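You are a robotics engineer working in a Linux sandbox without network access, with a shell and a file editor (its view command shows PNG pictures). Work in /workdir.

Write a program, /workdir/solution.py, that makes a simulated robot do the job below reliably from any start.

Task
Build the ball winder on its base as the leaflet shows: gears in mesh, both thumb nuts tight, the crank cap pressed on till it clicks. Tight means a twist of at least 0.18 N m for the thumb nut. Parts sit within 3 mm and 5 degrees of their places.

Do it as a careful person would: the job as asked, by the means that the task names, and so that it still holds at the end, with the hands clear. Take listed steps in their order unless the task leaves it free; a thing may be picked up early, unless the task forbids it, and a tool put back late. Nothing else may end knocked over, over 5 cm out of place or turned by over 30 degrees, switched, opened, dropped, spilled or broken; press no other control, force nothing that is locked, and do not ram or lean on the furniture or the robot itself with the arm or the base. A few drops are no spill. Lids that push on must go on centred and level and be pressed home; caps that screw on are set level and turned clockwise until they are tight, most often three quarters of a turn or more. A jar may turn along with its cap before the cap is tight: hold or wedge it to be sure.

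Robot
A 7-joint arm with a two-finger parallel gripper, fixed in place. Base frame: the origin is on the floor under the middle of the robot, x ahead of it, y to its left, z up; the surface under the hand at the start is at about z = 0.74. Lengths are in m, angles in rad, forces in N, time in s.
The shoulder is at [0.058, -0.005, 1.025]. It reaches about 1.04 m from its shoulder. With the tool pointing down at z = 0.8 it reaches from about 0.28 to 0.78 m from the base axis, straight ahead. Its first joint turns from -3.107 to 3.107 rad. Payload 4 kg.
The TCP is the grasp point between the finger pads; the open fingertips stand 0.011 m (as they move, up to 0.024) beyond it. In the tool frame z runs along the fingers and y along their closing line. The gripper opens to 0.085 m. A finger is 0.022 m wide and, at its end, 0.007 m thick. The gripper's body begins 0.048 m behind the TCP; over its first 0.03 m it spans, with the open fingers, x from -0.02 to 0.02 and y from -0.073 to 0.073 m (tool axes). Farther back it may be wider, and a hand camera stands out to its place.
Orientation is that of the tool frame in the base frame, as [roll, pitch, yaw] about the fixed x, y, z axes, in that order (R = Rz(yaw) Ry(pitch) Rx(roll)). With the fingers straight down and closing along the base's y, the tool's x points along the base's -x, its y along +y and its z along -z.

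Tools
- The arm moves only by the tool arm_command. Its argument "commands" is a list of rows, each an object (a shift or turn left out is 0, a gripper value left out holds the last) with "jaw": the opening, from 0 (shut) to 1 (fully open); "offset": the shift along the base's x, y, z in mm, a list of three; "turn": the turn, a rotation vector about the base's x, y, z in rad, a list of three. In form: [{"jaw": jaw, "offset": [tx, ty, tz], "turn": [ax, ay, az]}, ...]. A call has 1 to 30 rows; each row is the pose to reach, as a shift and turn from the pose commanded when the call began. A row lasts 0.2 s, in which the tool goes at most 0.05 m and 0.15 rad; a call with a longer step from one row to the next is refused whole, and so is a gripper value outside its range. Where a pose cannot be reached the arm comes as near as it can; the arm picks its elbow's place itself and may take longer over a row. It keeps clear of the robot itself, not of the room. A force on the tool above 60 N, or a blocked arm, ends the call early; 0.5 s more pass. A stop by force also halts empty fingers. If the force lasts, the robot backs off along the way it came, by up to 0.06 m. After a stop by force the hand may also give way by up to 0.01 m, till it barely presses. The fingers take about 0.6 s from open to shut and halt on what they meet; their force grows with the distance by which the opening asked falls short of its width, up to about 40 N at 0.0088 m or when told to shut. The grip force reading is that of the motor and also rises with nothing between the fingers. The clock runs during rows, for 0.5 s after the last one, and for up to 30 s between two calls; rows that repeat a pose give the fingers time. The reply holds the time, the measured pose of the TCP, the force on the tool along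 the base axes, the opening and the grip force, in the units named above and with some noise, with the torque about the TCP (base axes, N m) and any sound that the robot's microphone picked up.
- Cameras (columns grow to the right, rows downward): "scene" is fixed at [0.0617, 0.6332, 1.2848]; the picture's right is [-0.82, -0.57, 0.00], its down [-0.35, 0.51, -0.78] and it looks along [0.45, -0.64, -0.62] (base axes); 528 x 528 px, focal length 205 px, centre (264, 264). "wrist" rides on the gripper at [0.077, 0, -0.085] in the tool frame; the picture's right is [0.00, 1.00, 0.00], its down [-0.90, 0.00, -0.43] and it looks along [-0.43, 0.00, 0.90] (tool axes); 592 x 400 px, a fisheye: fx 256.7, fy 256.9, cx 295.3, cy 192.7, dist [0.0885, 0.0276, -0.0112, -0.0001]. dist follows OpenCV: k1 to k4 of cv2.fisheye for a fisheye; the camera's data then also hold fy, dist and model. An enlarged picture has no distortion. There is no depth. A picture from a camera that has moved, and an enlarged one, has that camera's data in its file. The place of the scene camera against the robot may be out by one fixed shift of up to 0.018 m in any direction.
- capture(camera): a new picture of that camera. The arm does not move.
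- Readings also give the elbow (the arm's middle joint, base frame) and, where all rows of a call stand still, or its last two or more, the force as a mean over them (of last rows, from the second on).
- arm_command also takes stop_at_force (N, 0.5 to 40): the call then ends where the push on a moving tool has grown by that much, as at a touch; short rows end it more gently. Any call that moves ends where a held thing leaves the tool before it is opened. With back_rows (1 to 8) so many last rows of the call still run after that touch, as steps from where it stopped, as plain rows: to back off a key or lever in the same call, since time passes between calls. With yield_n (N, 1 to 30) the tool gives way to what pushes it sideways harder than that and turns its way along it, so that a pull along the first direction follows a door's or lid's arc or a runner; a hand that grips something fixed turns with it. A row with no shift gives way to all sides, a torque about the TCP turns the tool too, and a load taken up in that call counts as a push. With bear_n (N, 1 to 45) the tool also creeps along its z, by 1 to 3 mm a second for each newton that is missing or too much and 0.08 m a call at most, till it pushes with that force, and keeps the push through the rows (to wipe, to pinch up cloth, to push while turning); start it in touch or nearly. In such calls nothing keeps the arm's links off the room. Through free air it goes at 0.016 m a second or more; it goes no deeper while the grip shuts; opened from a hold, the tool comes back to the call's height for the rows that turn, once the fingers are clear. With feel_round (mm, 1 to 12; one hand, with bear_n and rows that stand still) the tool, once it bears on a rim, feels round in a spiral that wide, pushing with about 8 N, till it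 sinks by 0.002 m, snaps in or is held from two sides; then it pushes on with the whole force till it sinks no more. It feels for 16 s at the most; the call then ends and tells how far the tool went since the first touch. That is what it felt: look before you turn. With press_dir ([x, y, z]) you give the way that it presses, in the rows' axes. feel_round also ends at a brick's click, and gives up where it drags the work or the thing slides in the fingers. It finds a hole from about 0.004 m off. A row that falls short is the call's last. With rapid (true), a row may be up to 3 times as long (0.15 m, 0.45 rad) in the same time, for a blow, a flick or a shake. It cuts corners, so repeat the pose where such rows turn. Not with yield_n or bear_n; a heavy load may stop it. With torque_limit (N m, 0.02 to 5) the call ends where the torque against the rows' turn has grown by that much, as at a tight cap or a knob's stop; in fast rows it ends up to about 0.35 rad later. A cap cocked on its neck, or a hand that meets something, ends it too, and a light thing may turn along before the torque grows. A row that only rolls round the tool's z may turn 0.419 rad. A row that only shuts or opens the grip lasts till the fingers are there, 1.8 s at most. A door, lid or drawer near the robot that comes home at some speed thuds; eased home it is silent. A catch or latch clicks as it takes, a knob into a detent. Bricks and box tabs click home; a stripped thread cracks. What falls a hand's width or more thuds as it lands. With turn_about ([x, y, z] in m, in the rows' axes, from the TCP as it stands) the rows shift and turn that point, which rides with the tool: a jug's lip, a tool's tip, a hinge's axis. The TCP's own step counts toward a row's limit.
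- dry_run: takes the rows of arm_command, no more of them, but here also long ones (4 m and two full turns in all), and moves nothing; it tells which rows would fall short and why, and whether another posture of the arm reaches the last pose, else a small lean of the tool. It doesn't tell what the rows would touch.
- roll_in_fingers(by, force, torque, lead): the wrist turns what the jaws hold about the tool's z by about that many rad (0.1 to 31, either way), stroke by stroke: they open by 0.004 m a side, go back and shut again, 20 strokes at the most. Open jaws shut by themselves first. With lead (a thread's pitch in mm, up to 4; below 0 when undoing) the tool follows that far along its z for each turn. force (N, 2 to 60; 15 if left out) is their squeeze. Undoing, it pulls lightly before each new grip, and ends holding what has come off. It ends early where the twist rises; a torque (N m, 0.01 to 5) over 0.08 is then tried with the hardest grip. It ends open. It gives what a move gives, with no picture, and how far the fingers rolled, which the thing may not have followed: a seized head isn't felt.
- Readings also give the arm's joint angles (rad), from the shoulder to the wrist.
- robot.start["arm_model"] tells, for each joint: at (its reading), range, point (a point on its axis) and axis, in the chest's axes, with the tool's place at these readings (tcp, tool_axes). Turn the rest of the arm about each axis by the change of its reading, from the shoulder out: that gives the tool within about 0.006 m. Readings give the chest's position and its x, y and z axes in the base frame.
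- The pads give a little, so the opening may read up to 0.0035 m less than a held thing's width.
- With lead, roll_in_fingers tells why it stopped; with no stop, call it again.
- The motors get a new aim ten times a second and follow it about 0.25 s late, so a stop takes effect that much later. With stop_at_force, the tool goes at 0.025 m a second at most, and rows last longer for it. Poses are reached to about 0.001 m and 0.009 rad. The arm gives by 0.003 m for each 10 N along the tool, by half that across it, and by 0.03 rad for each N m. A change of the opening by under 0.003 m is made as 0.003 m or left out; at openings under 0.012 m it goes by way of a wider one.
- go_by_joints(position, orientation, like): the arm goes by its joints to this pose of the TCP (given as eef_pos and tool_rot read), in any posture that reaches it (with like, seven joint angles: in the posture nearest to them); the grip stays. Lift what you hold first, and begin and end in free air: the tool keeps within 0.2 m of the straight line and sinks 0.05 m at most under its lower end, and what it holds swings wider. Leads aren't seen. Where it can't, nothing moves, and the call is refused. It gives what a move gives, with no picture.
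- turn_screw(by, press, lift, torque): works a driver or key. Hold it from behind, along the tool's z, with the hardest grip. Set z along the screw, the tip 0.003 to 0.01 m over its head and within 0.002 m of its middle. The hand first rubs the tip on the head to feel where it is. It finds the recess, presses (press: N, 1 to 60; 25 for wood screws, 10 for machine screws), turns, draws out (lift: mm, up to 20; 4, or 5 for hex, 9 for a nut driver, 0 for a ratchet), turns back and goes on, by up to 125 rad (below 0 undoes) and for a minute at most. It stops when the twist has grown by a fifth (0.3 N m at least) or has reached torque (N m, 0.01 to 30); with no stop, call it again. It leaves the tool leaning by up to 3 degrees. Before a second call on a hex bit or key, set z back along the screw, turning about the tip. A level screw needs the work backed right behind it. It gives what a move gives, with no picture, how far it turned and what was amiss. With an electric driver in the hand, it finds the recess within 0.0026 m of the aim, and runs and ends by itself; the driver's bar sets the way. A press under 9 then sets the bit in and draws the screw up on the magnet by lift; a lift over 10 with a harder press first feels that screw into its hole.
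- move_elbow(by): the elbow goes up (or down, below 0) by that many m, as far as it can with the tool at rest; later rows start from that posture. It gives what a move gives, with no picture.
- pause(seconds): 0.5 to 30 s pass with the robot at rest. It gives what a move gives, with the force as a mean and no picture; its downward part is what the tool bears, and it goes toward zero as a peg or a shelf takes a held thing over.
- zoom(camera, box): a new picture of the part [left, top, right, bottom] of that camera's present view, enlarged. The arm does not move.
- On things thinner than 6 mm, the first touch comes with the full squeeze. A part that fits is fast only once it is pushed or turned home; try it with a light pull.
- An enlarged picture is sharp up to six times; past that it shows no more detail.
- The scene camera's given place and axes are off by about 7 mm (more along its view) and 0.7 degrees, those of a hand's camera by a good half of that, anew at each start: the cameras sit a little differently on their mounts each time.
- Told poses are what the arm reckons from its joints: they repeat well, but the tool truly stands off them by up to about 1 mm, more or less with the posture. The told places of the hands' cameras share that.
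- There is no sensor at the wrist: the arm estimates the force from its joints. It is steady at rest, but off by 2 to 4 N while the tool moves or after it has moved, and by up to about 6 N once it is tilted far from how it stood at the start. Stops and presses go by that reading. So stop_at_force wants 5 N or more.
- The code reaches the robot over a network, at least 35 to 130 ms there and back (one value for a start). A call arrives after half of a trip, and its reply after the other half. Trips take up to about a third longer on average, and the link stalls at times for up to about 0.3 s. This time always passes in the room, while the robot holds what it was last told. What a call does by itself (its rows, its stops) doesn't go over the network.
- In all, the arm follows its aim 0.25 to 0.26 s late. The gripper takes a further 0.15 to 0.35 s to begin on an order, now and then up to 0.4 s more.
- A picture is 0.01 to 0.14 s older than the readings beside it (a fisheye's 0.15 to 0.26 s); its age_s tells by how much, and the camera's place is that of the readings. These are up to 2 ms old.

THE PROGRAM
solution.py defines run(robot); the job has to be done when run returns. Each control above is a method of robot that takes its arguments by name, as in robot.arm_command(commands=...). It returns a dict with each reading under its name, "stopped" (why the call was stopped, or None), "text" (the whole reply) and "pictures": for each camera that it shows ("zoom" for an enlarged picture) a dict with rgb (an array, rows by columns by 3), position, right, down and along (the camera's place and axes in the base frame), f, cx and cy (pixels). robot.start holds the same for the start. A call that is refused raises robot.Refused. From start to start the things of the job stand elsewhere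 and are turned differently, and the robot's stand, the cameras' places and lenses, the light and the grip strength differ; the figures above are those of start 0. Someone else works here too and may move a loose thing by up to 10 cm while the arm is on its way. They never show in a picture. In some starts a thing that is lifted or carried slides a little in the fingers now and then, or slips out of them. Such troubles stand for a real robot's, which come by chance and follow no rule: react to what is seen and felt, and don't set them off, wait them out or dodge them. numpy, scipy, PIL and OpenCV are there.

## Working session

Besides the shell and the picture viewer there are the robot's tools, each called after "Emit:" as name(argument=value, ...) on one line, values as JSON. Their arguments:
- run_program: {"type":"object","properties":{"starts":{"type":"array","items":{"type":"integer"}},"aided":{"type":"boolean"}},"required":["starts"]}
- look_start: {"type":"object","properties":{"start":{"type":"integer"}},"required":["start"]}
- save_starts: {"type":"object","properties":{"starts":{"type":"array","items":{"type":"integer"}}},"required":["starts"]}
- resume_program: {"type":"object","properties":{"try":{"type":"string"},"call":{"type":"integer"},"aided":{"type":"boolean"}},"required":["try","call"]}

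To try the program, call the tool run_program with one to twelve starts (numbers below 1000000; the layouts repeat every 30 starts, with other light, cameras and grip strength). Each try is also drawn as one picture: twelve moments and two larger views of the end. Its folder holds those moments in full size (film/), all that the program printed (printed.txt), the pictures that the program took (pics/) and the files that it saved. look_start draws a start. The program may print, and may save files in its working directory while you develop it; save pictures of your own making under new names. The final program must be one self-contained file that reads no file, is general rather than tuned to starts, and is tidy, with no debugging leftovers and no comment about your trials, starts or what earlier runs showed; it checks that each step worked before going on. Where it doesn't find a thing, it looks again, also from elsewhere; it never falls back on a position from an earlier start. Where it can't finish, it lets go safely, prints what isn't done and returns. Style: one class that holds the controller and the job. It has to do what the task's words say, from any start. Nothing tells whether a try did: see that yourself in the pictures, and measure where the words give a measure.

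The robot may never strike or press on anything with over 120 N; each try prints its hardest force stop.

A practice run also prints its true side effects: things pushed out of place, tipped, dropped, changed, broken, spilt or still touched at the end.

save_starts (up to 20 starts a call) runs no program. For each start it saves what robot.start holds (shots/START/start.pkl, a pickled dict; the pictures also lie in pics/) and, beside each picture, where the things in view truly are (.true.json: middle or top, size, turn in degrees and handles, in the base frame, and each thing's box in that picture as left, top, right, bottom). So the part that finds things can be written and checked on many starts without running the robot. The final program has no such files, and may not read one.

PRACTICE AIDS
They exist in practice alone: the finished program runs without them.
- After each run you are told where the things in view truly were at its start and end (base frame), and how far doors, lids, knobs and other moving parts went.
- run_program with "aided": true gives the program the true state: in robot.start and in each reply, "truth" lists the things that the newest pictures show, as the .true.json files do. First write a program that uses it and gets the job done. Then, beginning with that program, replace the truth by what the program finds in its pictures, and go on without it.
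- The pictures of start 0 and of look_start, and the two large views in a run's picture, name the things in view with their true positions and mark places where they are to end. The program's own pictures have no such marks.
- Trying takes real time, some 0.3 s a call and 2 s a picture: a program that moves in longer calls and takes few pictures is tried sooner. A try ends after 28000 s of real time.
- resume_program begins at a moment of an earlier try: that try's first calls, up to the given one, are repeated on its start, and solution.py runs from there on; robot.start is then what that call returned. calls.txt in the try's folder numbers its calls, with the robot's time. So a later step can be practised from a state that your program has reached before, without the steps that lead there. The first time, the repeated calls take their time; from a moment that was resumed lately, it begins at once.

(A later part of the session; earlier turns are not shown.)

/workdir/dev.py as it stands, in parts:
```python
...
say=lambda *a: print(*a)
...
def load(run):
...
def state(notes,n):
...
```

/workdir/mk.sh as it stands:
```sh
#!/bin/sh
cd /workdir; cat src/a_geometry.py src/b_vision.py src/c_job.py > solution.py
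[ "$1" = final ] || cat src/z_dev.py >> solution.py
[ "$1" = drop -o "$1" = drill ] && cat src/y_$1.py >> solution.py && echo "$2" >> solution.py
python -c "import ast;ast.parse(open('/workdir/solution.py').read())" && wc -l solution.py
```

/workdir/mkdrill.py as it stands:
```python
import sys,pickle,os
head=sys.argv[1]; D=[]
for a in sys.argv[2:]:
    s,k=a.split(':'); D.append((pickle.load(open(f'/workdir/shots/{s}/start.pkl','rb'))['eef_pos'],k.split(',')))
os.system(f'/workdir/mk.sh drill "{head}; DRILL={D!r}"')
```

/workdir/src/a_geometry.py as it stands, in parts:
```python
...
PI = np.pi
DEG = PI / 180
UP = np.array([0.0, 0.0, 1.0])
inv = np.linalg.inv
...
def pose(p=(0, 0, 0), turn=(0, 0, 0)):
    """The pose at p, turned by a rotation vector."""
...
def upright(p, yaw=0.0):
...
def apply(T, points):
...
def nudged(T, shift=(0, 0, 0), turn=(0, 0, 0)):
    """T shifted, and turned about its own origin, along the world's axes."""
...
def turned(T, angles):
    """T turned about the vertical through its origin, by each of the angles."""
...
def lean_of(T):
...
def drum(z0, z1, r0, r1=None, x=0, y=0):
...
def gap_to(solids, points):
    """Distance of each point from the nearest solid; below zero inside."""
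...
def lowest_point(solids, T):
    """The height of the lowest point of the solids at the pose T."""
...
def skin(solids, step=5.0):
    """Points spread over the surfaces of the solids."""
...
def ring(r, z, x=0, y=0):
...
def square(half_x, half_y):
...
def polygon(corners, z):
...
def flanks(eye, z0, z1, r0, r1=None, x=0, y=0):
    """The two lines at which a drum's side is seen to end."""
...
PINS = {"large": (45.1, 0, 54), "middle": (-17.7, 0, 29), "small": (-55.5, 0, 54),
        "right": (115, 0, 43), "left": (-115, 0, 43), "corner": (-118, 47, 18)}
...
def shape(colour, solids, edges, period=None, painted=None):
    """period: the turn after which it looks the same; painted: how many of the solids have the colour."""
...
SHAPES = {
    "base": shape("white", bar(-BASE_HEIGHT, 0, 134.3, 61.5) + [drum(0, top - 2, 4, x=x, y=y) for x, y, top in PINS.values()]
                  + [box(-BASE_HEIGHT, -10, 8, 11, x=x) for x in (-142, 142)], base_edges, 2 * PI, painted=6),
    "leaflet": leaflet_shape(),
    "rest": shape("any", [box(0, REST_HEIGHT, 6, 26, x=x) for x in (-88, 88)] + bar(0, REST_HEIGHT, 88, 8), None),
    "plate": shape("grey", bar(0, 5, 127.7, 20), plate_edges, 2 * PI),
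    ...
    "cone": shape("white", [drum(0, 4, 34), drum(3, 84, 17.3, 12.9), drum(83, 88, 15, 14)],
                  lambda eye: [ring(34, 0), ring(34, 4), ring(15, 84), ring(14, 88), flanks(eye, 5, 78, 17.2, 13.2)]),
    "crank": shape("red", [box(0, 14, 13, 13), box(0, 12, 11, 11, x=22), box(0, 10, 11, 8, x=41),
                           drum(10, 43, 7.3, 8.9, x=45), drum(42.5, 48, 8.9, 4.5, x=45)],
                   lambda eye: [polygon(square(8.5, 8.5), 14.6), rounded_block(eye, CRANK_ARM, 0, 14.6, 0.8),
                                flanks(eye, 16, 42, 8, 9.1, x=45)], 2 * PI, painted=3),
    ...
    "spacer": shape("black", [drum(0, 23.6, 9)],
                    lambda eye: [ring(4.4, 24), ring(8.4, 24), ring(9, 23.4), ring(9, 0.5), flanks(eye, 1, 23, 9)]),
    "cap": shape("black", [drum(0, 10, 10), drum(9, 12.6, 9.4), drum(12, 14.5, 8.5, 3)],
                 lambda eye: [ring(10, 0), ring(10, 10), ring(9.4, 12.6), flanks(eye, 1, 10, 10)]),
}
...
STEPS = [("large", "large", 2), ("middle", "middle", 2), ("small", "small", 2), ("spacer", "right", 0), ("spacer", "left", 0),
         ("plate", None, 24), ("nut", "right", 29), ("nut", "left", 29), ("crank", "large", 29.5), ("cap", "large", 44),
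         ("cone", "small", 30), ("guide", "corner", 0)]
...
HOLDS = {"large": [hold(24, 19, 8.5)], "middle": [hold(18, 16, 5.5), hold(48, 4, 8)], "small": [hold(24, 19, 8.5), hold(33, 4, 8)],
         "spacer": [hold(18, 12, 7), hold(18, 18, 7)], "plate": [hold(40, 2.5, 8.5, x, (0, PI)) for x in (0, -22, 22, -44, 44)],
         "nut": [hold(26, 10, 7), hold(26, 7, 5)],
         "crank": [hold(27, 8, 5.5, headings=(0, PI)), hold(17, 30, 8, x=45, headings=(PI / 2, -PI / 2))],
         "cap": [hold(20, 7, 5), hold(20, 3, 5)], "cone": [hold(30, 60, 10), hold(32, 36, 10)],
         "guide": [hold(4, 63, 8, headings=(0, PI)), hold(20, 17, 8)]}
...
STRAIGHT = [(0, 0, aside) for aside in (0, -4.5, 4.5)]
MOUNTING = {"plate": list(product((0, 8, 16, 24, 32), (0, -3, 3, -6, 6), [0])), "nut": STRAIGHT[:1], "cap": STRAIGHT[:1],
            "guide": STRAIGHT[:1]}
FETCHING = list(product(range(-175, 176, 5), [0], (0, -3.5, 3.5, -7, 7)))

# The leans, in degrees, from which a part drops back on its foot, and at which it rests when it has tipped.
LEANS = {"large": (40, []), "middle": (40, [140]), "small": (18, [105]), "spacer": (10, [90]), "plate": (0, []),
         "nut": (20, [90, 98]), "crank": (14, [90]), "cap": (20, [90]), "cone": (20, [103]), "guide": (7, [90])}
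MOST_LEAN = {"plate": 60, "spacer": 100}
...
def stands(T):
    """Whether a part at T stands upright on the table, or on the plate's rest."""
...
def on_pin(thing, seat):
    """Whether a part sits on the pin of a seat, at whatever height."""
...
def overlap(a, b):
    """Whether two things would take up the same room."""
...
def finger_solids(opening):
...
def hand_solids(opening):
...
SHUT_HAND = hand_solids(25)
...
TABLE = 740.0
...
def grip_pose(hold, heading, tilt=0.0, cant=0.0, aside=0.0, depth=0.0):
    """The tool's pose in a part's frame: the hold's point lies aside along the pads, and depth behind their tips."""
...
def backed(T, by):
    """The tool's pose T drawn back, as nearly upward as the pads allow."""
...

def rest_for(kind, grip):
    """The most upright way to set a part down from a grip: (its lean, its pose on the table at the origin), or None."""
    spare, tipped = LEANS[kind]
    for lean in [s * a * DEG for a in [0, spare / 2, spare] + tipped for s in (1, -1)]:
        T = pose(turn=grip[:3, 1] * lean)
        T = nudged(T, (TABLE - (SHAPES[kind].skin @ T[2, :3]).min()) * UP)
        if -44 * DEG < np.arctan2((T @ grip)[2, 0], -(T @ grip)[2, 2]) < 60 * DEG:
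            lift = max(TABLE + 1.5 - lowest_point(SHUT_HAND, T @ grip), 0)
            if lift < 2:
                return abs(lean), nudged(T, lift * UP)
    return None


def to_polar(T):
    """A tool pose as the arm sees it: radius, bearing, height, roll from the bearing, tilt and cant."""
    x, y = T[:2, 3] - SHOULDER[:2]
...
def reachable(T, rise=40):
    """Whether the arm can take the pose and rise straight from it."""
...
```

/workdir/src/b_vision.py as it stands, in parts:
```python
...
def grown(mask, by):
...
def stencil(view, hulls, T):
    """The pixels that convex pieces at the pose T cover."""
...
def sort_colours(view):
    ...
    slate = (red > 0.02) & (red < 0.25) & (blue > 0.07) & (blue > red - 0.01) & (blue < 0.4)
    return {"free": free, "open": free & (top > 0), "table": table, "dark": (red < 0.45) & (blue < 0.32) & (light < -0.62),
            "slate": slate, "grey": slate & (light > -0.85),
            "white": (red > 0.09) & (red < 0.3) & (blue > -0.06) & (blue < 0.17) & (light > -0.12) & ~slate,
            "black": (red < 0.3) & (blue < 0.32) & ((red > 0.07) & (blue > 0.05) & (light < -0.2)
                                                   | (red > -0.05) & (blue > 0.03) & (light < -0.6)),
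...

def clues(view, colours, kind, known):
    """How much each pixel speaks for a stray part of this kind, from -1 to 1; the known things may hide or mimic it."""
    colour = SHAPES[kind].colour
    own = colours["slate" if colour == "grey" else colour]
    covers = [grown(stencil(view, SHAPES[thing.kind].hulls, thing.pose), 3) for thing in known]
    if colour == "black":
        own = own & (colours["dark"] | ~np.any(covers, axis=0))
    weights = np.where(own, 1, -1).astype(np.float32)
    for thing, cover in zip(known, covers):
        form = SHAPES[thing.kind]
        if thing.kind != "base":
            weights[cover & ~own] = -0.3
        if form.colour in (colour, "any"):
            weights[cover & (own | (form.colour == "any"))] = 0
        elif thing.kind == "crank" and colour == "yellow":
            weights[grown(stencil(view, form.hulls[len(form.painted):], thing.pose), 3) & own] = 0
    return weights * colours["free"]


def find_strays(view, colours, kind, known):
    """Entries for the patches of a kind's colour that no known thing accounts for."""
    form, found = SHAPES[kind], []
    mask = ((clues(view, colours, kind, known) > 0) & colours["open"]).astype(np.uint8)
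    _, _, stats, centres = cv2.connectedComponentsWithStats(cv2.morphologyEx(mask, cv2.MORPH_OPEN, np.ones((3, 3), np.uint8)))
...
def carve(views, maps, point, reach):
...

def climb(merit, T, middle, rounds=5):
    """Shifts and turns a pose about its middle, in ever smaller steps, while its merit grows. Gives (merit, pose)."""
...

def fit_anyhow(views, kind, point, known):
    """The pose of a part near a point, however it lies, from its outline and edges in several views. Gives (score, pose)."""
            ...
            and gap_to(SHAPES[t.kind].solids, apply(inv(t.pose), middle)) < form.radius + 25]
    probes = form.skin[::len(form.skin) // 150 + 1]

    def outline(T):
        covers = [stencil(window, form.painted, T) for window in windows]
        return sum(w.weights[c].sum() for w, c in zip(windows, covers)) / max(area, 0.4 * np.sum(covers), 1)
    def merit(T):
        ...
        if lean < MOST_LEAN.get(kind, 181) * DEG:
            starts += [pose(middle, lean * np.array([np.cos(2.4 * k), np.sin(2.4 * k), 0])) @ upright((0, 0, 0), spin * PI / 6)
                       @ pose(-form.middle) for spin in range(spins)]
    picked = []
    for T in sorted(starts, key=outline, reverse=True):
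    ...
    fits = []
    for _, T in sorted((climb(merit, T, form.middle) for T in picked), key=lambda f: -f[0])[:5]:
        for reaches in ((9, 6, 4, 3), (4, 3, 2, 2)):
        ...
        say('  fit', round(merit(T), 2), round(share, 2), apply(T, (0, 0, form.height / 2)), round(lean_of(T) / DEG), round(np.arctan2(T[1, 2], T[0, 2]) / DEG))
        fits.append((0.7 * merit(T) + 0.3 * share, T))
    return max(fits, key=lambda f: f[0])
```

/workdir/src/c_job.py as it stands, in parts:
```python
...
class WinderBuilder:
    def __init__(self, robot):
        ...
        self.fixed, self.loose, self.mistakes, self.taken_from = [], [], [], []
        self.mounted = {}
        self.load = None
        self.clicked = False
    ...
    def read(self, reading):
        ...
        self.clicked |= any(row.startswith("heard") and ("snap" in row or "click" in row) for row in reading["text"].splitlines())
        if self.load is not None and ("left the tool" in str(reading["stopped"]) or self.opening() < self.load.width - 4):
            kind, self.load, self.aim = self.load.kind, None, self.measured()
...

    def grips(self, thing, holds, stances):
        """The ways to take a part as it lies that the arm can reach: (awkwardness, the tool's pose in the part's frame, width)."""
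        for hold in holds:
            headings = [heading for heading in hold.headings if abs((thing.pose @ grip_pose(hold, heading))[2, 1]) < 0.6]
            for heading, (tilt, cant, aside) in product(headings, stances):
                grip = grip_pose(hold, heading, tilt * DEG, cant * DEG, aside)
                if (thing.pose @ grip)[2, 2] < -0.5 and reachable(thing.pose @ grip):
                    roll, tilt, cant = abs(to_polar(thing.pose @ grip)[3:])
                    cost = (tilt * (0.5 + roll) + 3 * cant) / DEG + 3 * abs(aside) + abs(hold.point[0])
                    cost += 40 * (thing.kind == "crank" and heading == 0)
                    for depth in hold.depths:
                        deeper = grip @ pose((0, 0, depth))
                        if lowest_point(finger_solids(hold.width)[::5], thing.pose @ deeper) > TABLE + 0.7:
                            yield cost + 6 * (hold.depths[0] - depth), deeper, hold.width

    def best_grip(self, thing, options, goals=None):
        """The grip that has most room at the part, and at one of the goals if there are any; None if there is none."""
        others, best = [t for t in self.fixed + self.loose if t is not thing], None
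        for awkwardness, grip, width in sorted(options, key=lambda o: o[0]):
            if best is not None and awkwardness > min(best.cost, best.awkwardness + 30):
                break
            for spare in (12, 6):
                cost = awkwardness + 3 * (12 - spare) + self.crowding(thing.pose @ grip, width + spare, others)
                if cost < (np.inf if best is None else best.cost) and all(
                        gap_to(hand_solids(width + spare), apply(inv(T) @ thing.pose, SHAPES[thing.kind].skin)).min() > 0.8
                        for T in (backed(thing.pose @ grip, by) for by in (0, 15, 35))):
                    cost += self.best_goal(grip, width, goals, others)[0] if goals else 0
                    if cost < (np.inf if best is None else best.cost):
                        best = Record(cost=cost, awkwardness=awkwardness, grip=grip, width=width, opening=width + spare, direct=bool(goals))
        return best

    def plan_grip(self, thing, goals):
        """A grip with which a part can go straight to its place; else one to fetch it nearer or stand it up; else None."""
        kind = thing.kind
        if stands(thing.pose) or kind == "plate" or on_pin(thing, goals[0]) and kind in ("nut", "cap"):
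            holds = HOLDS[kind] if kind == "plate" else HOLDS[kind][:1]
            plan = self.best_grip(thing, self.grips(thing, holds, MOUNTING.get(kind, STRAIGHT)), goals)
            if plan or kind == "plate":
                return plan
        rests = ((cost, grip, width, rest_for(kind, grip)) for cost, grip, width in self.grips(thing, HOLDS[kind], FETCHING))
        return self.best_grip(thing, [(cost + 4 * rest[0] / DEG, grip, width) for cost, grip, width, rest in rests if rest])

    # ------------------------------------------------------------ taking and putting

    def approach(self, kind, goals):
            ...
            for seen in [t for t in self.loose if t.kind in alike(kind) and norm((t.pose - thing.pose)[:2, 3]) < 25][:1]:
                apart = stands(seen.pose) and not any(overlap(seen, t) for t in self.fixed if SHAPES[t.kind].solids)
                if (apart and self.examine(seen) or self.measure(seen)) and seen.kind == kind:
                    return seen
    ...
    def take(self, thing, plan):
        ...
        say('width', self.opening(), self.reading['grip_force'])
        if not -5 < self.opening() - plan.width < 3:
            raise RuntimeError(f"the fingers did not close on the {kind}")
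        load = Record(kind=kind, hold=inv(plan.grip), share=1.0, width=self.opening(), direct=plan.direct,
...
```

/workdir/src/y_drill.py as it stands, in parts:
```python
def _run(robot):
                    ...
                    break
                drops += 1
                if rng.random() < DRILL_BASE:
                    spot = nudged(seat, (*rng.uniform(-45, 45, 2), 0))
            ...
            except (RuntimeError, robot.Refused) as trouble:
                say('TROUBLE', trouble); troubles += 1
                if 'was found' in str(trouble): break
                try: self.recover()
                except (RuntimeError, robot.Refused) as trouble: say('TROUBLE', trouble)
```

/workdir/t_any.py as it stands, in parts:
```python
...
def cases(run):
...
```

View /tmp/m.png

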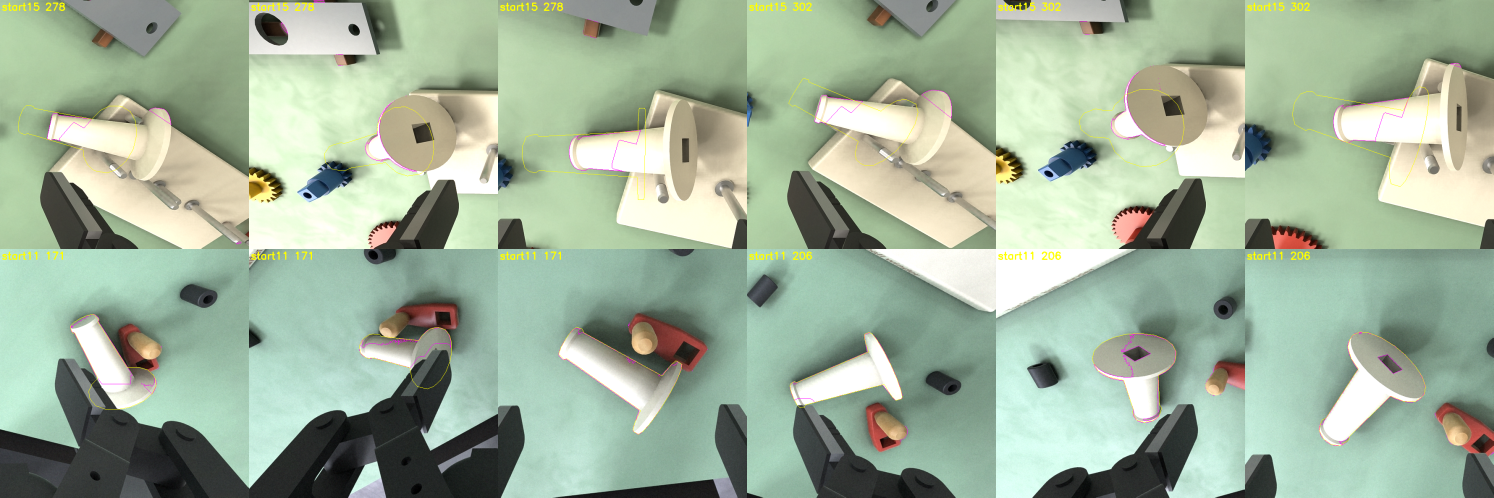

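```bash
cd /workdir && python - <<'E'
p='src/a_geometry.py'; s=open(p).read()
s=s.replace('''    "cap": shape("black", [drum(0, 10, 10), drum(9, 12.6, 9.4), drum(12, 14.5, 8.5, 3)],
                 lambda eye: [ring(10, 0), ring(10, 10), ring(9.4, 12.6), flanks(eye, 1, 10, 10)]),''',
'''    "cap": shape("black", [drum(0, 10, 10), drum(9, 12.6, 9.4), drum(12, 15, 9, 4)],
                 lambda eye: [ring(10, 0), ring(4.3, 0), ring(10, 10), ring(9.4, 12.6), flanks(eye, 1, 10, 10)]),''')
s=s.replace('''lambda eye: [ring(34, 0), ring(34, 4), ring(15, 84)''','''lambda eye: [polygon(square(8.5, 8.5), 0), ring(34, 0), ring(34, 4), ring(15, 84)''')
s=s.replace('''lambda eye: [ring(4.4, 24), ring(8.4, 24),''','''lambda eye: [ring(4.4, 0), ring(4.4, 24), ring(8.4, 24),''')
s=s.replace('''lambda eye: [polygon(square(8.5, 8.5), 14.6), rounded''','''lambda eye: [polygon(square(8.5, 8.5), 0), polygon(square(8.5, 8.5), 14.6), rounded''')
open(p,'w').write(s)
p='src/b_vision.py'; s=open(p).read()
old=s[s.index('    return {"free": free, "open"'):s.index('            "black": (red < 0.3)')]
new='''    cream = (red > 0.09) & (red < 0.3) & (blue > -0.12) & (blue < 0.17) & (light > -0.6) & ~slate
    return {"free": free, "open": free & (top > 0), "table": table, "dark": (red < 0.45) & (blue < 0.32) & (light < -0.62),
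            "slate": slate, "cream": cream, "warm": (red > 0.3) & (blue < 0.3),
            "grey": slate & (light > -0.85), "white": cream & (blue > -0.06) & (light > -0.12),
'''
s=s.replace(old,new)
old=s[s.index('def clues('):s.index('def find_strays(')]
new='''def clues(view, colours, kind, known):
    """How much each pixel speaks for a stray part of this kind, from -1 to 1; the known things may hide or mimic it."""
    colour = SHAPES[kind].colour
    own = colours[{"plate": "slate", "cone": "cream", "crank": "warm"}.get(kind, colour)]
    mimics = {"crank": ("red", "yellow")}.get(kind, (colour,))
    covers = [stencil(view, SHAPES[thing.kind].hulls, thing.pose) for thing in known]
    if colour == "black":
        own = own & (colours["dark"] | ~grown(np.any(covers, axis=0), 3))
    weights = np.where(own, 1, -1).astype(np.float32)
    for thing, cover in zip(known, covers):
        form, near = SHAPES[thing.kind], grown(cover, 3)
        if thing.kind != "base":
            weights[near & ~own] = -0.3
        if thing.kind == "plate" and kind == "cone":
            weights[~grown(~cover, 3) & own] = 1
        if form.colour in mimics or form.colour == "any":
            weights[near & (own | (form.colour == "any"))] = 0
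        elif thing.kind == "crank" and colour == "yellow":
            weights[grown(stencil(view, form.hulls[len(form.painted):], thing.pose), 3) & own] = 0
    return weights * colours["free"]


'''
s=s.replace(old,new)
old=s[s.index('def climb('):s.index('def fit_anyhow(')]
new='''def climb(merit, T, middle):
    """Shifts and turns a pose about its middle, in ever smaller steps, while its merit grows. Gives (merit, pose)."""
    best = merit(T)
    for size in (1, 0.5, 0.25, 0.12):
        for _ in range(5):
            before = best
            for step in np.vstack([np.diag([4, 4, 4, 0.2, 0.2, 0.2]) * sign * size for sign in (1, -1)]):
                trial = nudged(T @ pose(middle), step[:3], step[3:]) @ pose(-middle)
                value = merit(trial)
                if value > best + 1e-4:
                    best, T = value, trial
            if best < before + 0.003:
                break
    return best, T


'''
s=s.replace(old,new)
s=s.replace('''        covers = [stencil(window, form.painted, T) for window in windows]''','''        covers = [stencil(window, hulls, T) for window in windows]''')
s=s.replace('''    probes = form.skin[::len(form.skin) // 150 + 1]
''','''    probes, hulls = form.skin[::len(form.skin) // 150 + 1], form.hulls if kind == "crank" else form.painted
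    anchors = [np.vstack(hulls).mean(axis=0)] + [(0, 0, z) for z in (0, 40, 75) if kind == "cone"]
''')
old=s[s.index('''            starts += [pose(middle, lean'''):s.index('''    picked = []''')]
new='''            starts += [pose(middle, lean * np.array([np.cos(2.4 * k), np.sin(2.4 * k), 0])) @ upright((0, 0, 0), spin * PI / 6)
                       @ inv(pose(anchor)) for spin in range(spins) for anchor in anchors]
'''
s=s.replace(old,new)
s=s.replace("for T in picked), key=lambda f: -f[0])[:5]:","for T in picked), key=lambda f: -f[0])[:7]:")
s=s.replace("fits.append((0.7 * merit(T) + 0.3 * share, T))","fits.append((0.6 * merit(T) + 0.4 * share, T))")
open(p,'w').write(s)
E
cat > /tmp/f.sh <<'E'
cut -c1-170 | awk '/^  fit/{n++; if(n<='$1')print; next}{n=0; print}'
E
(python t_any.py 027_start15:278:302:58:75 027_start10:179:196 | sh /tmp/f.sh 2 > /tmp/o1.txt; cp /tmp/m.png /tmp/m1.png) & python t_any.py 027_start14:57:76:95:189:229 | sh /tmp/f.sh 14 | awk '!/^  fit/ || $2>0.55' > /tmp/o2.txt; wait; cat /tmp/o1.txt /tmp/o2.txt
```

```text
  fit 0.85 0.6 [ 631.09 -199.79  756.09] 90 -69
  fit 0.58 0.36 [ 589.24 -206.66  767.06] 13 -152
027_start15 58 crank 0.75 [ 631.09 -199.79  756.09] 90 TRUE ('crank', [0.614, -0.208, 0.753], 90, -158.0, [0.734, 0.771]) 2.8
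  fit 0.74 0.37 [ 630.83 -198.98  757.19] 80 -68
  fit 0.58 0.36 [ 588.94 -207.17  766.88] 13 -147
027_start15 75 crank 0.59 [ 630.83 -198.98  757.19] 80 TRUE ('crank', [0.614, -0.208, 0.753], 90, -158.0, [0.734, 0.771]) 2.7
  fit 0.59 0.9 [601.98 144.06 771.3 ] 115 118
  fit 0.44 0.15 [589.63 129.44 773.59] 108 87
027_start15 278 cone 0.72 [601.98 144.06 771.3 ] 115 TRUE ('winding cone', [0.602, 0.146, 0.771], 115, 17.0, [0.711, 0.83]) 3.5
  fit 0.55 0.42 [603.4  141.3  773.03] 114 118
  fit 0.42 0.13 [582.32 115.99 774.12] 90 -134
027_start15 302 cone 0.5 [603.4  141.3  773.03] 114 TRUE ('winding cone', [0.602, 0.146, 0.771], 115, 17.0, [0.711, 0.83]) 5.1
  fit 0.88 0.54 [ 583.47 -414.16  757.33] 90 -169
  fit 0.83 0.62 [ 584.97 -414.15  754.73] 96 -170
027_start10 179 crank 0.75 [ 584.97 -414.15  754.73] 96 TRUE ('crank', [0.58, -0.394, 0.753], 90, 100.0, [0.734, 0.771]) 2.8
  fit 0.9 0.6 [ 583.88 -414.06  756.04] 92 -170
  fit 0.89 0.55 [ 583.63 -413.79  758.3 ] 89 -169
027_start10 196 crank 0.78 [ 583.88 -414.06  756.04] 92 TRUE ('crank', [0.58, -0.394, 0.753], 90, 100.0, [0.734, 0.771]) 3.0
  fit 0.66 0.44 [468.68 -33.65 750.83] 105 1
  fit 0.61 0.52 [465.86 -34.69 749.43] 75 -179
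  fit 0.65 0.51 [468.37 -34.44 750.15] 108 4
  fit 0.62 0.48 [467.77 -34.55 749.27] 109 3
027_start14 57 cap 0.59 [468.37 -34.44 750.15] 108 TRUE ('crank cap', [0.468, -0.034, 0.749], 89, -75.0, [0.736, 0.762]) 3.1
  fit 0.81 0.47 [476.15 -25.79 751.95] 62 145
  fit 0.8 0.45 [476.26 -26.32 751.85] 64 152
  fit 0.71 0.48 [477.75 -25.53 754.46] 53 103
  fit 0.72 0.47 [477.69 -25.49 754.42] 53 103
  fit 0.72 0.46 [477.57 -25.49 754.37] 53 100
  fit 0.71 0.55 [475.75 -27.42 750.26] 110 171
  fit 0.64 0.68 [477.07 -27.04 752.44] 7 -80
027_start14 76 cap 0.68 [476.15 -25.79 751.95] 62 TRUE ('crank cap', [0.478, -0.027, 0.748], 180, -165.0, [0.74, 0.756]) 3.0
  fit 0.76 0.48 [477.02 -38.84 752.52] 59 72
  fit 0.8 0.48 [474.8  -40.5  752.01] 66 150
  fit 0.79 0.47 [476.73 -39.   752.29] 60 69
  fit 0.78 0.55 [476.74 -39.17 751.86] 62 62
  fit 0.71 0.84 [475.93 -41.32 748.75] 180 13
  fit 0.71 0.46 [476.01 -40.34 749.07] 154 84
  fit 0.63 0.75 [475.55 -41.33 751.75] 2 -6
027_start14 95 cap 0.76 [475.93 -41.32 748.75] 180 TRUE ('crank cap', [0.476, -0.041, 0.748], 180, -60.0, [0.74, 0.756]) 2.3
  fit 0.74 0.75 [473.5    0.86 749.97] 89 36
  fit 0.74 0.75 [473.49   0.86 749.99] 90 36
  fit 0.74 0.75 [473.5    0.86 749.97] 89 36
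  fit 0.7 0.52 [471.38   1.1  750.77] 59 144
  fit 0.7 0.56 [473.05   0.61 750.51] 78 39
  fit 0.59 0.47 [472.95  -0.47 750.45] 34 -58
  fit 0.65 0.45 [472.63   0.28 752.36] 42 88
027_start14 189 cap 0.74 [473.5    0.86 749.97] 89 TRUE ('crank cap', [0.474, 0.001, 0.749], 89, 127.0, [0.736, 0.762]) 2.5
  fit 0.56 0.58 [562.95   7.56 749.63] 72 -180
  fit 0.57 0.58 [562.95   7.55 749.61] 72 -180
  fit 0.57 0.59 [562.95   7.54 749.62] 72 -180
027_start14 229 cap 0.57 [562.95   7.54 749.62] 72 TRUE ('crank cap', [0.563, 0.008, 0.749], 89, -104.0, [0.736, 0.762]) 3.5
```

```bash
cd /workdir && python - <<'E'
p='src/b_vision.py'; s=open(p).read()
old=s[s.index('def climb('):]
new='''def neighbours(T, middle, size):
    """The poses one step of shift, or of turn about the middle, away from T."""
    steps = np.vstack([np.diag([4, 4, 4, 0.2, 0.2, 0.2]) * sign * size for sign in (1, -1)])
    return [nudged(T @ pose(middle), step[:3], step[3:]) @ pose(-middle) for step in steps]


def climb(merit, T, middle):
    """Moves a pose in ever smaller steps while its merit grows. Gives (merit, pose)."""
    best = merit(T)
    for size in (1, 0.5, 0.25, 0.12):
        for _ in range(5):
            before = best
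            for k in range(12):
                trial = neighbours(T, middle, size)[k]
                best, T = max((best, T), (merit(trial) - 1e-4, trial), key=lambda f: f[0])
            if best < before + 0.003:
                break
    return best, T


def fit_anyhow(views, kind, point, known):
    """The pose of a part near a point, however it lies, from its outline and edges in several views. Gives (score, pose)."""
    form = SHAPES[kind]
    maps = [clues(view, sort_colours(view), kind, known) for view in views]
    lump = carve(views, maps, point, 45 + form.radius)
    if lump is None:
        return 0.0, pose(point)
    middle, windows = lump.mean(axis=0), [window_on(view, m, lump, form.radius) for view, m in zip(views, maps)]
    area = sum(np.maximum(window.weights, 0).sum() for window in windows)
    near = [(SHAPES[t.kind].solids, t.pose, -0.3) for t in known if SHAPES[t.kind].solids
            and gap_to(SHAPES[t.kind].solids, apply(inv(t.pose), middle)) < form.radius + 25]
    probes, hulls = form.skin[::len(form.skin) // 150 + 1], form.hulls if kind == "crank" else form.painted
    anchors = [np.vstack(hulls).mean(axis=0)] + [(0, 0, z) for z in (0, 40, 75) if kind == "cone"]

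    def outline(T, free=0.5):
        """How well the outline fits; a part that stands free leans only as it can rest."""
        covers = [stencil(window, hulls, T) for window in windows]
        odd = min(25, *(abs(lean_of(T) / DEG - lean) for lean in [0, 180] + LEANS[kind][1]))
        return sum(w.weights[c].sum() for w, c in zip(windows, covers)) / max(area, 0.4 * np.sum(covers), 1) - 0.008 * free * odd

    def merit(T):
        room = min([9] + [gap_to(solids, apply(inv(B) @ T, probes)).min() for solids, B, _ in near])
        gap = min(room, apply(T, form.skin)[:, 2].min() - TABLE)
        return outline(T, np.interp(room, (2, 6), (0.2, 1))) - 0.025 * max(abs(gap) - 0.7, 0)

    def refined(T):
        for reaches in ((9, 6, 4), (4, 3, 2)):
            share, T = fit_edges(views, form, T, np.array([3, 3, 3, 0.1, 0.1, 0.1]), near, reaches=reaches)
        say('  fit', round(merit(T), 2), round(share, 2), apply(T, (0, 0, form.height / 2)), round(lean_of(T) / DEG), round(np.arctan2(T[1, 2], T[0, 2]) / DEG))
        return 0.5 * (merit(T) + share), T

    starts, picked = [], []
    for k in range(90):
        lean, spins = np.arccos(1 - k / 44.5), 12 if form.period == 2 * PI else 1
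        if lean < MOST_LEAN.get(kind, 181) * DEG:
            starts += [pose(middle, lean * np.array([np.cos(2.4 * k), np.sin(2.4 * k), 0])) @ upright((0, 0, 0), spin * PI / 6)
                       @ inv(pose(anchor)) for spin in range(spins) for anchor in anchors]
    for T in sorted(starts, key=outline, reverse=True):
        if len(picked) < 10 and all(T[:3, 2] @ P[:3, 2] < 0.8 or form.period == 2 * PI and T[:3, 0] @ P[:3, 0] < 0.8 for P in picked):
            picked.append(T)
    climbed = sorted((climb(merit, T, form.middle) for T in picked), key=lambda f: -f[0])
    best = max((refined(T) for value, T in climbed if value > climbed[0][0] - 0.2), key=lambda f: f[0])
    return max([best] + [refined(T) for T in neighbours(best[1], form.middle, 0.7) if best[0] > 0.3], key=lambda f: f[0])
'''
s=s.replace(old,new)
open(p,'w').write(s)
p='src/a_geometry.py'; s=open(p).read()
s=s.replace('"small": (18, [105])','"small": (18, [103])').replace('"cone": (20, [103])','"cone": (20, [104])').replace('"middle": (40, [140])','"middle": (40, [141])')
open(p,'w').write(s)
E
(python t_any.py 027_start15:278:302:58:75:142:160 027_start10:179:196:258:277 027_start11:76:253 | sh /tmp/f.sh 0 > /tmp/o1.txt) & python t_any.py 027_start14:57:76:95:113:132:189:229:276:293 025_start3 | sh /tmp/f.sh 0  > /tmp/o2.txt; wait; cat /tmp/o1.txt /tmp/o2.txt
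```

```text
027_start15 58 crank 0.71 [ 631.76 -199.85  756.35] 89 TRUE ('crank', [0.614, -0.208, 0.753], 90, -158.0, [0.734, 0.771]) 5.2
027_start15 75 crank 0.71 [ 630.73 -199.96  755.97] 90 TRUE ('crank', [0.614, -0.208, 0.753], 90, -158.0, [0.734, 0.771]) 4.2
027_start15 142 nut 0.85 [ 735.12 -137.3   748.22] 179 TRUE ('thumb nut', [0.736, -0.136, 0.747], 180, 111.0, [0.74, 0.755]) 1.9
027_start15 160 nut 0.87 [ 529.19 -221.65  753.03] 89 TRUE ('thumb nut', [0.53, -0.22, 0.753], 90, -16.0, [0.735, 0.771]) 2.0
027_start15 278 cone 0.7 [601.98 144.06 771.29] 115 TRUE ('winding cone', [0.602, 0.146, 0.771], 115, 17.0, [0.711, 0.83]) 5.9
027_start15 302 cone 0.46 [601.47 143.07 769.62] 111 TRUE ('winding cone', [0.602, 0.146, 0.771], 115, 17.0, [0.711, 0.83]) 6.8
027_start10 179 crank 0.72 [ 583.97 -413.86  756.19] 93 TRUE ('crank', [0.58, -0.394, 0.753], 90, 100.0, [0.734, 0.771]) 3.1
027_start10 196 crank 0.74 [ 583.85 -414.01  756.12] 92 TRUE ('crank', [0.58, -0.394, 0.753], 90, 100.0, [0.734, 0.771]) 4.0
027_start10 258 plate 0.74 [655.39 -63.69 760.26] 1 TRUE ('bridge plate', [0.655, -0.064, 0.76], 1, -126.0, [0.755, 0.765]) 10.0
027_start10 277 plate 0.69 [666.44 -27.83 772.  ] 41 TRUE ('bridge plate', [0.666, -0.028, 0.772], 139, -131.0, [0.754, 0.789]) 14.8
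027_start11 76 spacer 0.87 [ 457.74 -123.85  748.72] 91 TRUE ('spacer', [0.458, -0.124, 0.748], 90, 80.0, [0.737, 0.76]) 8.9
027_start11 253 small 0.84 [553.33 356.76 754.43] 103 TRUE ('small gear', [0.554, 0.356, 0.754], 102, 19.0, [0.729, 0.779]) 5.2
027_start14 57 cap 0.73 [467.19 -34.64 749.67] 90 TRUE ('crank cap', [0.468, -0.034, 0.749], 89, -75.0, [0.736, 0.762]) 4.6
027_start14 76 cap 0.78 [477.2  -27.48 748.56] 179 TRUE ('crank cap', [0.478, -0.027, 0.748], 180, -165.0, [0.74, 0.756]) 6.8
027_start14 95 cap 0.77 [475.95 -41.37 748.81] 179 TRUE ('crank cap', [0.476, -0.041, 0.748], 180, -60.0, [0.74, 0.756]) 7.0
027_start14 113 cap 0.71 [459.9   45.32 748.87] 178 TRUE ('crank cap', [0.46, 0.045, 0.748], 180, -61.0, [0.74, 0.756]) 5.0
027_start14 132 spacer 0.0 [460.     0.05 761.73] 0 TRUE ('crank cap', [0.469, 0.009, 0.748], 180, -104.0, [0.74, 0.756]) 0.5
027_start14 189 cap 0.76 [473.56   0.93 750.05] 89 TRUE ('crank cap', [0.474, 0.001, 0.749], 89, 127.0, [0.736, 0.762]) 4.4
027_start14 229 cap 0.59 [562.72   7.54 749.71] 91 TRUE ('crank cap', [0.563, 0.008, 0.749], 89, -104.0, [0.736, 0.762]) 5.1
027_start14 276 guide 0.74 [792.28  59.29 749.55] 90 TRUE ('yarn guide', [0.792, 0.06, 0.749], 90, -115.0, [0.736, 0.763]) 5.7
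027_start14 293 guide 0.73 [520.85 259.88 749.81] 90 TRUE ('yarn guide', [0.521, 0.26, 0.749], 90, 15.0, [0.736, 0.763]) 5.7
025_start3 58 large 0.85 [530.29 172.59 768.58] 11 TRUE ('large gear', [0.531, 0.172, 0.768], 11, -3.0, [0.74, 0.797]) 11.0
025_start3 110 middle 0.75 [604.4  109.58 769.89] 141 TRUE ('middle gear', [0.605, 0.109, 0.769], 141, 35.0, [0.741, 0.798]) 4.6
025_start3 132 middle 0.79 [491.8  175.41 753.41] 141 TRUE ('middle gear', [0.493, 0.175, 0.753], 141, 105.0, [0.725, 0.782]) 2.9
025_start3 192 small 0.66 [649.3  209.89 770.2 ] 103 TRUE ('small gear', [0.65, 0.209, 0.77], 102, -18.0, [0.745, 0.795]) 4.8
```

```bash
cd /workdir && python - <<'E'
p='src/b_vision.py'; s=open(p).read()
old=s[s.index('def neighbours('):s.index('def fit_anyhow(')]
new='''POSE_STEPS = np.vstack([sign * np.diag([4, 4, 4, 0.2, 0.2, 0.2]) for sign in (1, -1)])


def stepped(T, middle, step):
    """T shifted, and turned about its middle."""
    return nudged(T @ pose(middle), step[:3], step[3:]) @ pose(-middle)


def climb(merit, T, middle):
    """Moves a pose in ever smaller steps while its merit grows. Gives (merit, pose)."""
    best = merit(T)
    for size in (1, 0.5, 0.25, 0.12):
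        for _ in range(5):
            before = best
            for step in size * POSE_STEPS:
                trial = stepped(T, middle, step)
                best, T = max((best, T), (merit(trial) - 1e-4, trial), key=lambda f: f[0])
            if best < before + 0.003:
                break
    return best, T


'''
s=s.replace(old,new)
s=s.replace("[refined(T) for T in neighbours(best[1], form.middle, 0.7) if best[0] > 0.3]","[refined(stepped(best[1], form.middle, step)) for step in 0.7 * POSE_STEPS if best[0] > 0.3]")
open(p,'w').write(s)

p='src/a_geometry.py'; s=open(p).read()
s=s.replace('''FETCHING = list(product(range(-175, 176, 5), [0], (0, -3.5, 3.5, -7, 7)))
''','''FETCHING = list(product(range(-175, 176, 5), [0], (0, -3.5, 3.5, -7, 7)))
FETCHING_PLATE = list(product(range(-40, 41, 10), range(-48, 49, 6), [0]))
''')
old=s[s.index("def rest_for("):s.index("def to_polar(")]
new='''def rest_for(kind, grip):
    """The most upright way to set a part down from a grip: (its lean, its pose on the table at the origin), or None."""
    spare, tipped = LEANS[kind]
    level = pose(turn=np.cross(grip[:3, 1], UP) * -np.arcsin(grip[2, 1]) / np.hypot(*grip[:2, 1]))
    for lean in [s * a * DEG for a in [0, spare / 2, spare] + tipped for s in (1, -1)]:
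        T = pose(turn=(level @ grip)[:3, 1] * lean) @ level
        T = nudged(T, (TABLE - (SHAPES[kind].skin @ T[2, :3]).min()) * UP)
        if -44 * DEG < np.arctan2((T @ grip)[2, 0], -(T @ grip)[2, 2]) < 60 * DEG:
            lift = max(TABLE + 1.5 - lowest_point(SHUT_HAND, T @ grip), 0)
            if lift < (15 if kind == "plate" else 2):
                return abs(lean), nudged(T, lift * UP)
    return None


'''
s=s.replace(old,new)
open(p,'w').write(s)

p='src/c_job.py'; s=open(p).read()
old=s[s.index("    def grips(self, thing, holds, stances):"):s.index("    # ------------------------------------------------------------ taking and putting")]
new='''    def grips(self, thing, holds, stances):
        """The ways to take a part as it lies that the arm can reach: (awkwardness, the tool's pose in the part's frame, width)."""
        for hold in holds:
            headings = [heading for heading in hold.headings if abs((thing.pose @ grip_pose(hold, heading))[2, 1]) < 0.85]
            for heading, (tilt, cant, aside) in product(headings, stances):
                grip = grip_pose(hold, heading, tilt * DEG, cant * DEG, aside)
                T, span = thing.pose @ grip, hold.width * np.array([np.cos(cant * DEG), abs(np.sin(cant * DEG))])
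                if T[2, 2] < -0.5 and abs(T[2, 1]) < 0.6 and reachable(T):
                    roll, lean, slant = abs(to_polar(T)[3:])
                    cost = (lean * (0.5 + roll) + 3 * slant) / DEG + 3 * abs(aside) + abs(hold.point[0]) + 2 * abs(cant)
                    cost += 40 * (thing.kind == "crank" and heading == 0)
                    for depth in hold.depths:
                        deeper = grip @ pose((0, 0, depth + max(span[1] / 2 - 2.5, 0)))
                        if lowest_point(finger_solids(hold.width)[::5], thing.pose @ deeper) > TABLE + 0.7:
                            yield cost + 6 * (hold.depths[0] - depth), deeper, span[0] + span[1] / 8

    def best_grip(self, thing, options, goals=None):
        """The grip that has most room at the part, and at one of the goals if there are any; None if there is none."""
        others, best = [t for t in self.fixed + self.loose if t is not thing], None

        def passes(T, opening):
            return gap_to(hand_solids(opening), apply(inv(T) @ thing.pose, SHAPES[thing.kind].skin)).min() > 0.8

        for awkwardness, grip, width in sorted(options, key=lambda o: o[0]):
            if best is not None and awkwardness > min(best.cost, best.awkwardness + 30):
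                break
            T = thing.pose @ grip
            for spare in (12, 6) if passes(T, width + 4) else ():
                cost = awkwardness + 3 * (12 - spare) + self.crowding(T, width + spare, others)
                if cost < (np.inf if best is None else best.cost) and all(passes(backed(T, by), width + spare) for by in (0, 15, 35)):
                    cost += self.best_goal(grip, width, goals, others)[0] if goals else 0
                    if cost < (np.inf if best is None else best.cost):
                        best = Record(cost=cost, awkwardness=awkwardness, grip=grip, width=width, opening=width + spare, direct=bool(goals))
        return best

    def plan_grip(self, thing, goals):
        """A grip with which a part can go straight to its place; else one to fetch it nearer or stand it up; else None."""
        kind, plate = thing.kind, thing.kind == "plate"
        if stands(thing.pose) or plate or on_pin(thing, goals[0]) and kind in ("nut", "cap"):
            plan = self.best_grip(thing, self.grips(thing, HOLDS[kind] if plate else HOLDS[kind][:1], MOUNTING.get(kind, STRAIGHT)), goals)
            if plan:
                return plan
        options = self.grips(thing, HOLDS[kind], FETCHING_PLATE if plate else FETCHING)
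        rests = ((cost, grip, width, rest_for(kind, grip)) for cost, grip, width in options)
        return self.best_grip(thing, [(cost + 4 * rest[0] / DEG, grip, width) for cost, grip, width, rest in rests if rest])

'''
s=s.replace(old,new)
s=s.replace('''                apart = stands(seen.pose) and not any(overlap(seen, t) for t in self.fixed if SHAPES[t.kind].solids)
                if (apart and self.examine(seen) or self.measure(seen)) and seen.kind == kind:''','''                plain = stands(seen.pose) and not any(overlap(seen, t) for t in self.fixed if SHAPES[t.kind].solids)
                if (plain and kind not in self.fumbled and self.examine(seen) or self.measure(seen)) and seen.kind == kind:''')
s=s.replace('''        self.mounted = {}
''','''        self.mounted, self.fumbled = {}, set()
''')
s=s.replace('''                    say('TROUBLE', trouble)
''','''                    say('TROUBLE', trouble)
                    self.fumbled.add(kind)
''')
open(p,'w').write(s)
s=open('src/y_drill.py').read()
s=s.replace("                drops += 1\n","                drops += 1; self.fumbled.add(kind)\n")
open('src/y_drill.py','w').write(s)
E
cat > /tmp/g6.py <<'E'
from t_any import *
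exec(open('/workdir/src/c_job.py').read())
say=lambda *a: None
def W(n,c):
    s=state(n,c); w=WinderBuilder.__new__(WinderBuilder); vars(w).update(vars(s)); return w
for a in sys.argv[1:]:
    run,c,kind=a.split(':'); c=int(c); log,n=load(run)
    w=W(n,c); th=max([t for t in w.loose if t.kind==kind],key=lambda t:t.measured)
    cs=[x for x in cases(run) if x[0]==c][0]
    th.pose=fit_anyhow(cs[3],kind,cs[2],cs[4])[1]
    step=[s for s in STEPS if s[0]==kind][0]
    seat = w.base @ pose((*(PINS[step[1]][:2] if step[1] else (0, 0)), step[2]))
    t0=time.time(); p=w.plan_grip(th,[seat] if kind=='plate' else turned(seat,np.arange(24)*PI/12)); t1=time.time()
    r=rest_for(kind,p.grip) if p else None
    print(a,'lean',round(lean_of(th.pose)/DEG),'t',round(t1-t0,1),p and (round(p.cost),p.direct,p.width,p.opening,(to_polar(th.pose@p.grip)/[1,DEG,1,DEG,DEG,DEG]).round().tolist(),r and round(r[0]/DEG),r and (to_polar(r[1]@p.grip)/[1,DEG,1,DEG,DEG,DEG]).round().tolist()))
E
python /tmp/g6.py 027_start10:277:plate 025_start2:740:plate 027_start11:253:small 027_start15:278:cone 027_start15:58:crank 2>&1 | cut -c1-250
```

```text
  fit 0.45 0.92 [666.44 -27.83 772.  ] 41 -40
  fit 0.45 0.59 [666.38 -27.88 772.  ] 41 -40
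  fit 0.45 0.58 [666.39 -27.88 772.  ] 41 -40
  fit 0.45 0.92 [666.44 -27.83 772.  ] 41 -40
  fit 0.19 0.35 [665.16 -27.43 763.99] 5 -24
  fit 0.24 0.27 [659.9  -31.17 760.83] 3 -50
  fit 0.45 0.92 [666.44 -27.83 772.  ] 41 -40
  fit 0.45 0.92 [666.44 -27.83 772.  ] 41 -40
  fit 0.45 0.92 [666.44 -27.83 772.  ] 41 -40
  fit 0.45 0.92 [666.44 -27.83 772.  ] 41 -40
  fit 0.45 0.92 [666.44 -27.83 772.  ] 41 -40
  fit -0.04 0.24 [667.65 -28.71 772.  ] 45 -33
  fit 0.45 0.92 [666.44 -27.83 772.  ] 41 -40
  fit 0.45 0.92 [666.44 -27.83 772.  ] 41 -40
  fit 0.45 0.92 [666.44 -27.83 772.  ] 41 -40
  fit 0.45 0.92 [666.44 -27.83 772.  ] 41 -40
  fit 0.45 0.92 [666.44 -27.83 772.  ] 41 -40
  fit 0.01 0.21 [666.8  -27.86 773.63] 42 -45
027_start10:277:plate lean 41 t 0.3 (252, True, np.float64(40.303518131069204), np.float64(52.303518131069204), [638.0, -1.0, 786.0, 33.0, 17.0, 37.0], 0, [96.0, -180.0, 768.0, -3.0, 24.0, 0.0])
  fit 0.7 0.58 [ 563.52 -382.61  776.72] 10 -65
  fit 0.7 0.45 [ 568.56 -373.8   772.38] 9 -32
  fit 0.72 0.91 [ 563.57 -382.54  776.69] 10 -65
  fit 0.59 0.33 [ 566.29 -374.75  767.67] 13 -67
  fit 0.71 0.58 [ 563.51 -382.62  776.73] 9 -66
  fit 0.72 0.91 [ 563.57 -382.54  776.69] 10 -64
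  fit 0.55 0.52 [ 564.02 -383.25  779.23] 9 -60
  fit 0.72 0.91 [ 563.57 -382.54  776.69] 10 -65
  fit 0.65 0.43 [ 567.77 -376.14  776.79] 8 -29
  fit 0.72 0.91 [ 563.57 -382.54  776.69] 10 -65
  fit 0.72 0.91 [ 563.57 -382.54  776.69] 10 -65
  fit 0.72 0.91 [ 563.57 -382.54  776.69] 10 -65
  fit 0.72 0.91 [ 563.57 -382.54  776.69] 10 -65
  fit 0.72 0.91 [ 563.57 -382.54  776.69] 10 -65
  fit 0.21 0.27 [ 563.63 -382.82  776.59] 6 -98
  fit 0.72 0.91 [ 563.57 -382.54  776.69] 10 -65
  fit 0.72 0.91 [ 563.57 -382.54  776.69] 10 -65
  fit 0.72 0.91 [ 563.57 -382.54  776.69] 10 -65
  fit 0.72 0.91 [ 563.57 -382.54  776.69] 10 -65
  fit 0.72 0.91 [ 563.57 -382.54  776.69] 10 -65
  fit 0.41 0.31 [ 562.02 -381.32  777.19] 12 -59
025_start2:740:plate lean 10 t 0.6 (157, True, np.float64(40.20686117139767), np.float64(52.20686117139767), [633.0, -35.0, 793.0, -88.0, 3.0, -5.0], 0, [84.0, 180.0, 767.0, -180.0, 8.0, -0.0])
  fit 0.91 0.76 [553.32 356.75 754.43] 103 148
  fit 0.89 0.61 [553.29 356.76 754.39] 102 148
  fit 0.89 0.61 [553.29 356.75 754.39] 102 148
  fit 0.91 0.76 [553.32 356.75 754.42] 103 148
  fit 0.91 0.76 [553.32 356.75 754.42] 103 148
  fit 0.91 0.77 [553.33 356.76 754.43] 103 148
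  fit 0.91 0.77 [553.33 356.76 754.43] 103 148
  fit 0.91 0.77 [553.32 356.75 754.43] 103 148
  fit 0.91 0.76 [553.32 356.75 754.43] 103 148
  fit 0.91 0.77 [553.32 356.75 754.43] 103 148
  fit 0.91 0.77 [553.33 356.76 754.43] 103 148
  fit 0.91 0.76 [553.32 356.75 754.43] 103 148
  fit 0.91 0.76 [553.33 356.76 754.43] 103 148
  fit 0.91 0.77 [553.32 356.75 754.43] 103 148
  fit 0.91 0.76 [553.32 356.75 754.43] 103 148
027_start11:253:small lean 103 t 3.5 (181, False, np.float64(24.0), np.float64(36.0), [604.0, 37.0, 773.0, 111.0, -38.0, 0.0], 9, [45.0, 175.0, 774.0, 20.0, 56.0, -0.0])
  fit 0.55 0.29 [602.47 140.39 770.79] 110 115
  fit 0.35 0.16 [584.73 133.78 766.43] 105 83
  fit 0.4 0.21 [590.64 134.62 765.06] 105 94
  fit 0.41 0.24 [600.33 136.38 763.17] 101 113
  fit 0.47 0.45 [603.68 141.27 773.28] 114 118
  fit 0.55 0.85 [601.98 144.06 771.29] 115 118
  fit 0.47 0.46 [603.67 141.25 773.26] 114 118
  fit 0.38 0.22 [602.78 141.64 770.79] 103 114
  fit 0.55 0.32 [603.5  140.71 771.8 ] 111 117
  fit 0.51 0.24 [601.11 142.12 769.34] 112 121
  fit 0.53 0.33 [601.35 140.98 768.65] 113 117
  fit 0.49 0.28 [603.81 137.98 769.55] 111 116
  fit 0.51 0.33 [602.15 141.06 768.44] 113 117
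  fit 0.53 0.51 [602.01 142.63 770.47] 116 119
  fit 0.51 0.34 [602.15 141.05 768.44] 113 117
  fit 0.42 0.19 [603.09 141.04 771.28] 112 110
027_start15:278:cone lean 115 t 5.0 (241, False, np.float64(30.0), np.float64(42.0), [557.0, 18.0, 780.0, 102.0, -40.0, 6.0], 20, [61.0, 176.0, 820.0, -71.0, 55.0, -0.0])
  fit 0.88 0.53 [ 631.78 -199.91  756.37] 89 -66
  fit 0.49 0.33 [ 591.13 -207.15  766.46] 8 -117
  fit 0.49 0.38 [ 589.55 -206.35  766.92] 11 -148
  fit 0.78 0.57 [ 631.92 -200.25  753.7 ] 97 -66
  fit 0.83 0.51 [ 631.5  -198.69  755.1 ] 89 -67
  fit 0.86 0.47 [ 631.79 -200.23  756.98] 92 -65
  fit 0.74 0.6 [ 631.42 -200.82  753.73] 98 -67
  fit 0.78 0.57 [ 631.96 -200.21  753.68] 97 -66
  fit 0.86 0.47 [ 631.86 -199.68  755.99] 91 -65
  fit 0.88 0.53 [ 631.76 -199.85  756.35] 89 -66
  fit 0.78 0.58 [ 631.44 -201.09  754.36] 97 -67
  fit 0.79 0.54 [ 631.79 -200.34  753.78] 97 -66
  fit 0.88 0.52 [ 631.78 -199.9   756.38] 89 -66
  fit 0.86 0.46 [ 631.76 -200.39  757.13] 92 -65
  fit 0.69 0.62 [ 631.03 -201.71  755.09] 98 -68
027_start15:58:crank lean 89 t 0.3 (228, False, np.float64(17.0), np.float64(29.0), [579.0, -23.0, 773.0, -40.0, -19.0, 9.0], 14, [20.0, -137.0, 782.0, -133.0, 56.0, -0.0])
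```

```bash
cd /workdir && python - <<'E'
p='src/c_job.py'; s=open(p).read()
s=s.replace('''        if not -5 < self.opening() - plan.width < 3:
''','''        widths = [plan.width] + [hold.width for hold in HOLDS[kind] if not plan.direct]
        if not any(-5 < self.opening() - width < 3 for width in widths) or self.opening() < 1:
''')
open(p,'w').write(s)
E
grep -h -A1 'take guide' runs/02[347]*/say.txt | grep width | head -5
python mkdrill.py "DROP_SEED=1; DRILL_N=2; DRILL_BASE=0.35" 16:cap,crank,plate 17:small,cone,large 18:crank,guide,cap,plate 20:small,spacer,middle,cone
```

```text
[514] width 19.9 30.7
[530] width 19.9 31.1
[545] width 19.2 30.7
[411] width 4.0 26.5
[438] width 4.0 25.9
1779 solution.py
```

```bash
cd /workdir && sed -i 's/self.opening() < self.load.width - 4):/self.opening() < max(self.load.width - 4, 1)):/' src/c_job.py && python mkdrill.py "DROP_SEED=1; DRILL_N=2; DRILL_BASE=0.35" 16:cap,crank,plate 17:small,cone,large 18:crank,guide,cap,plate 20:small,spacer,middle,cone
```

```text
1779 solution.py
```

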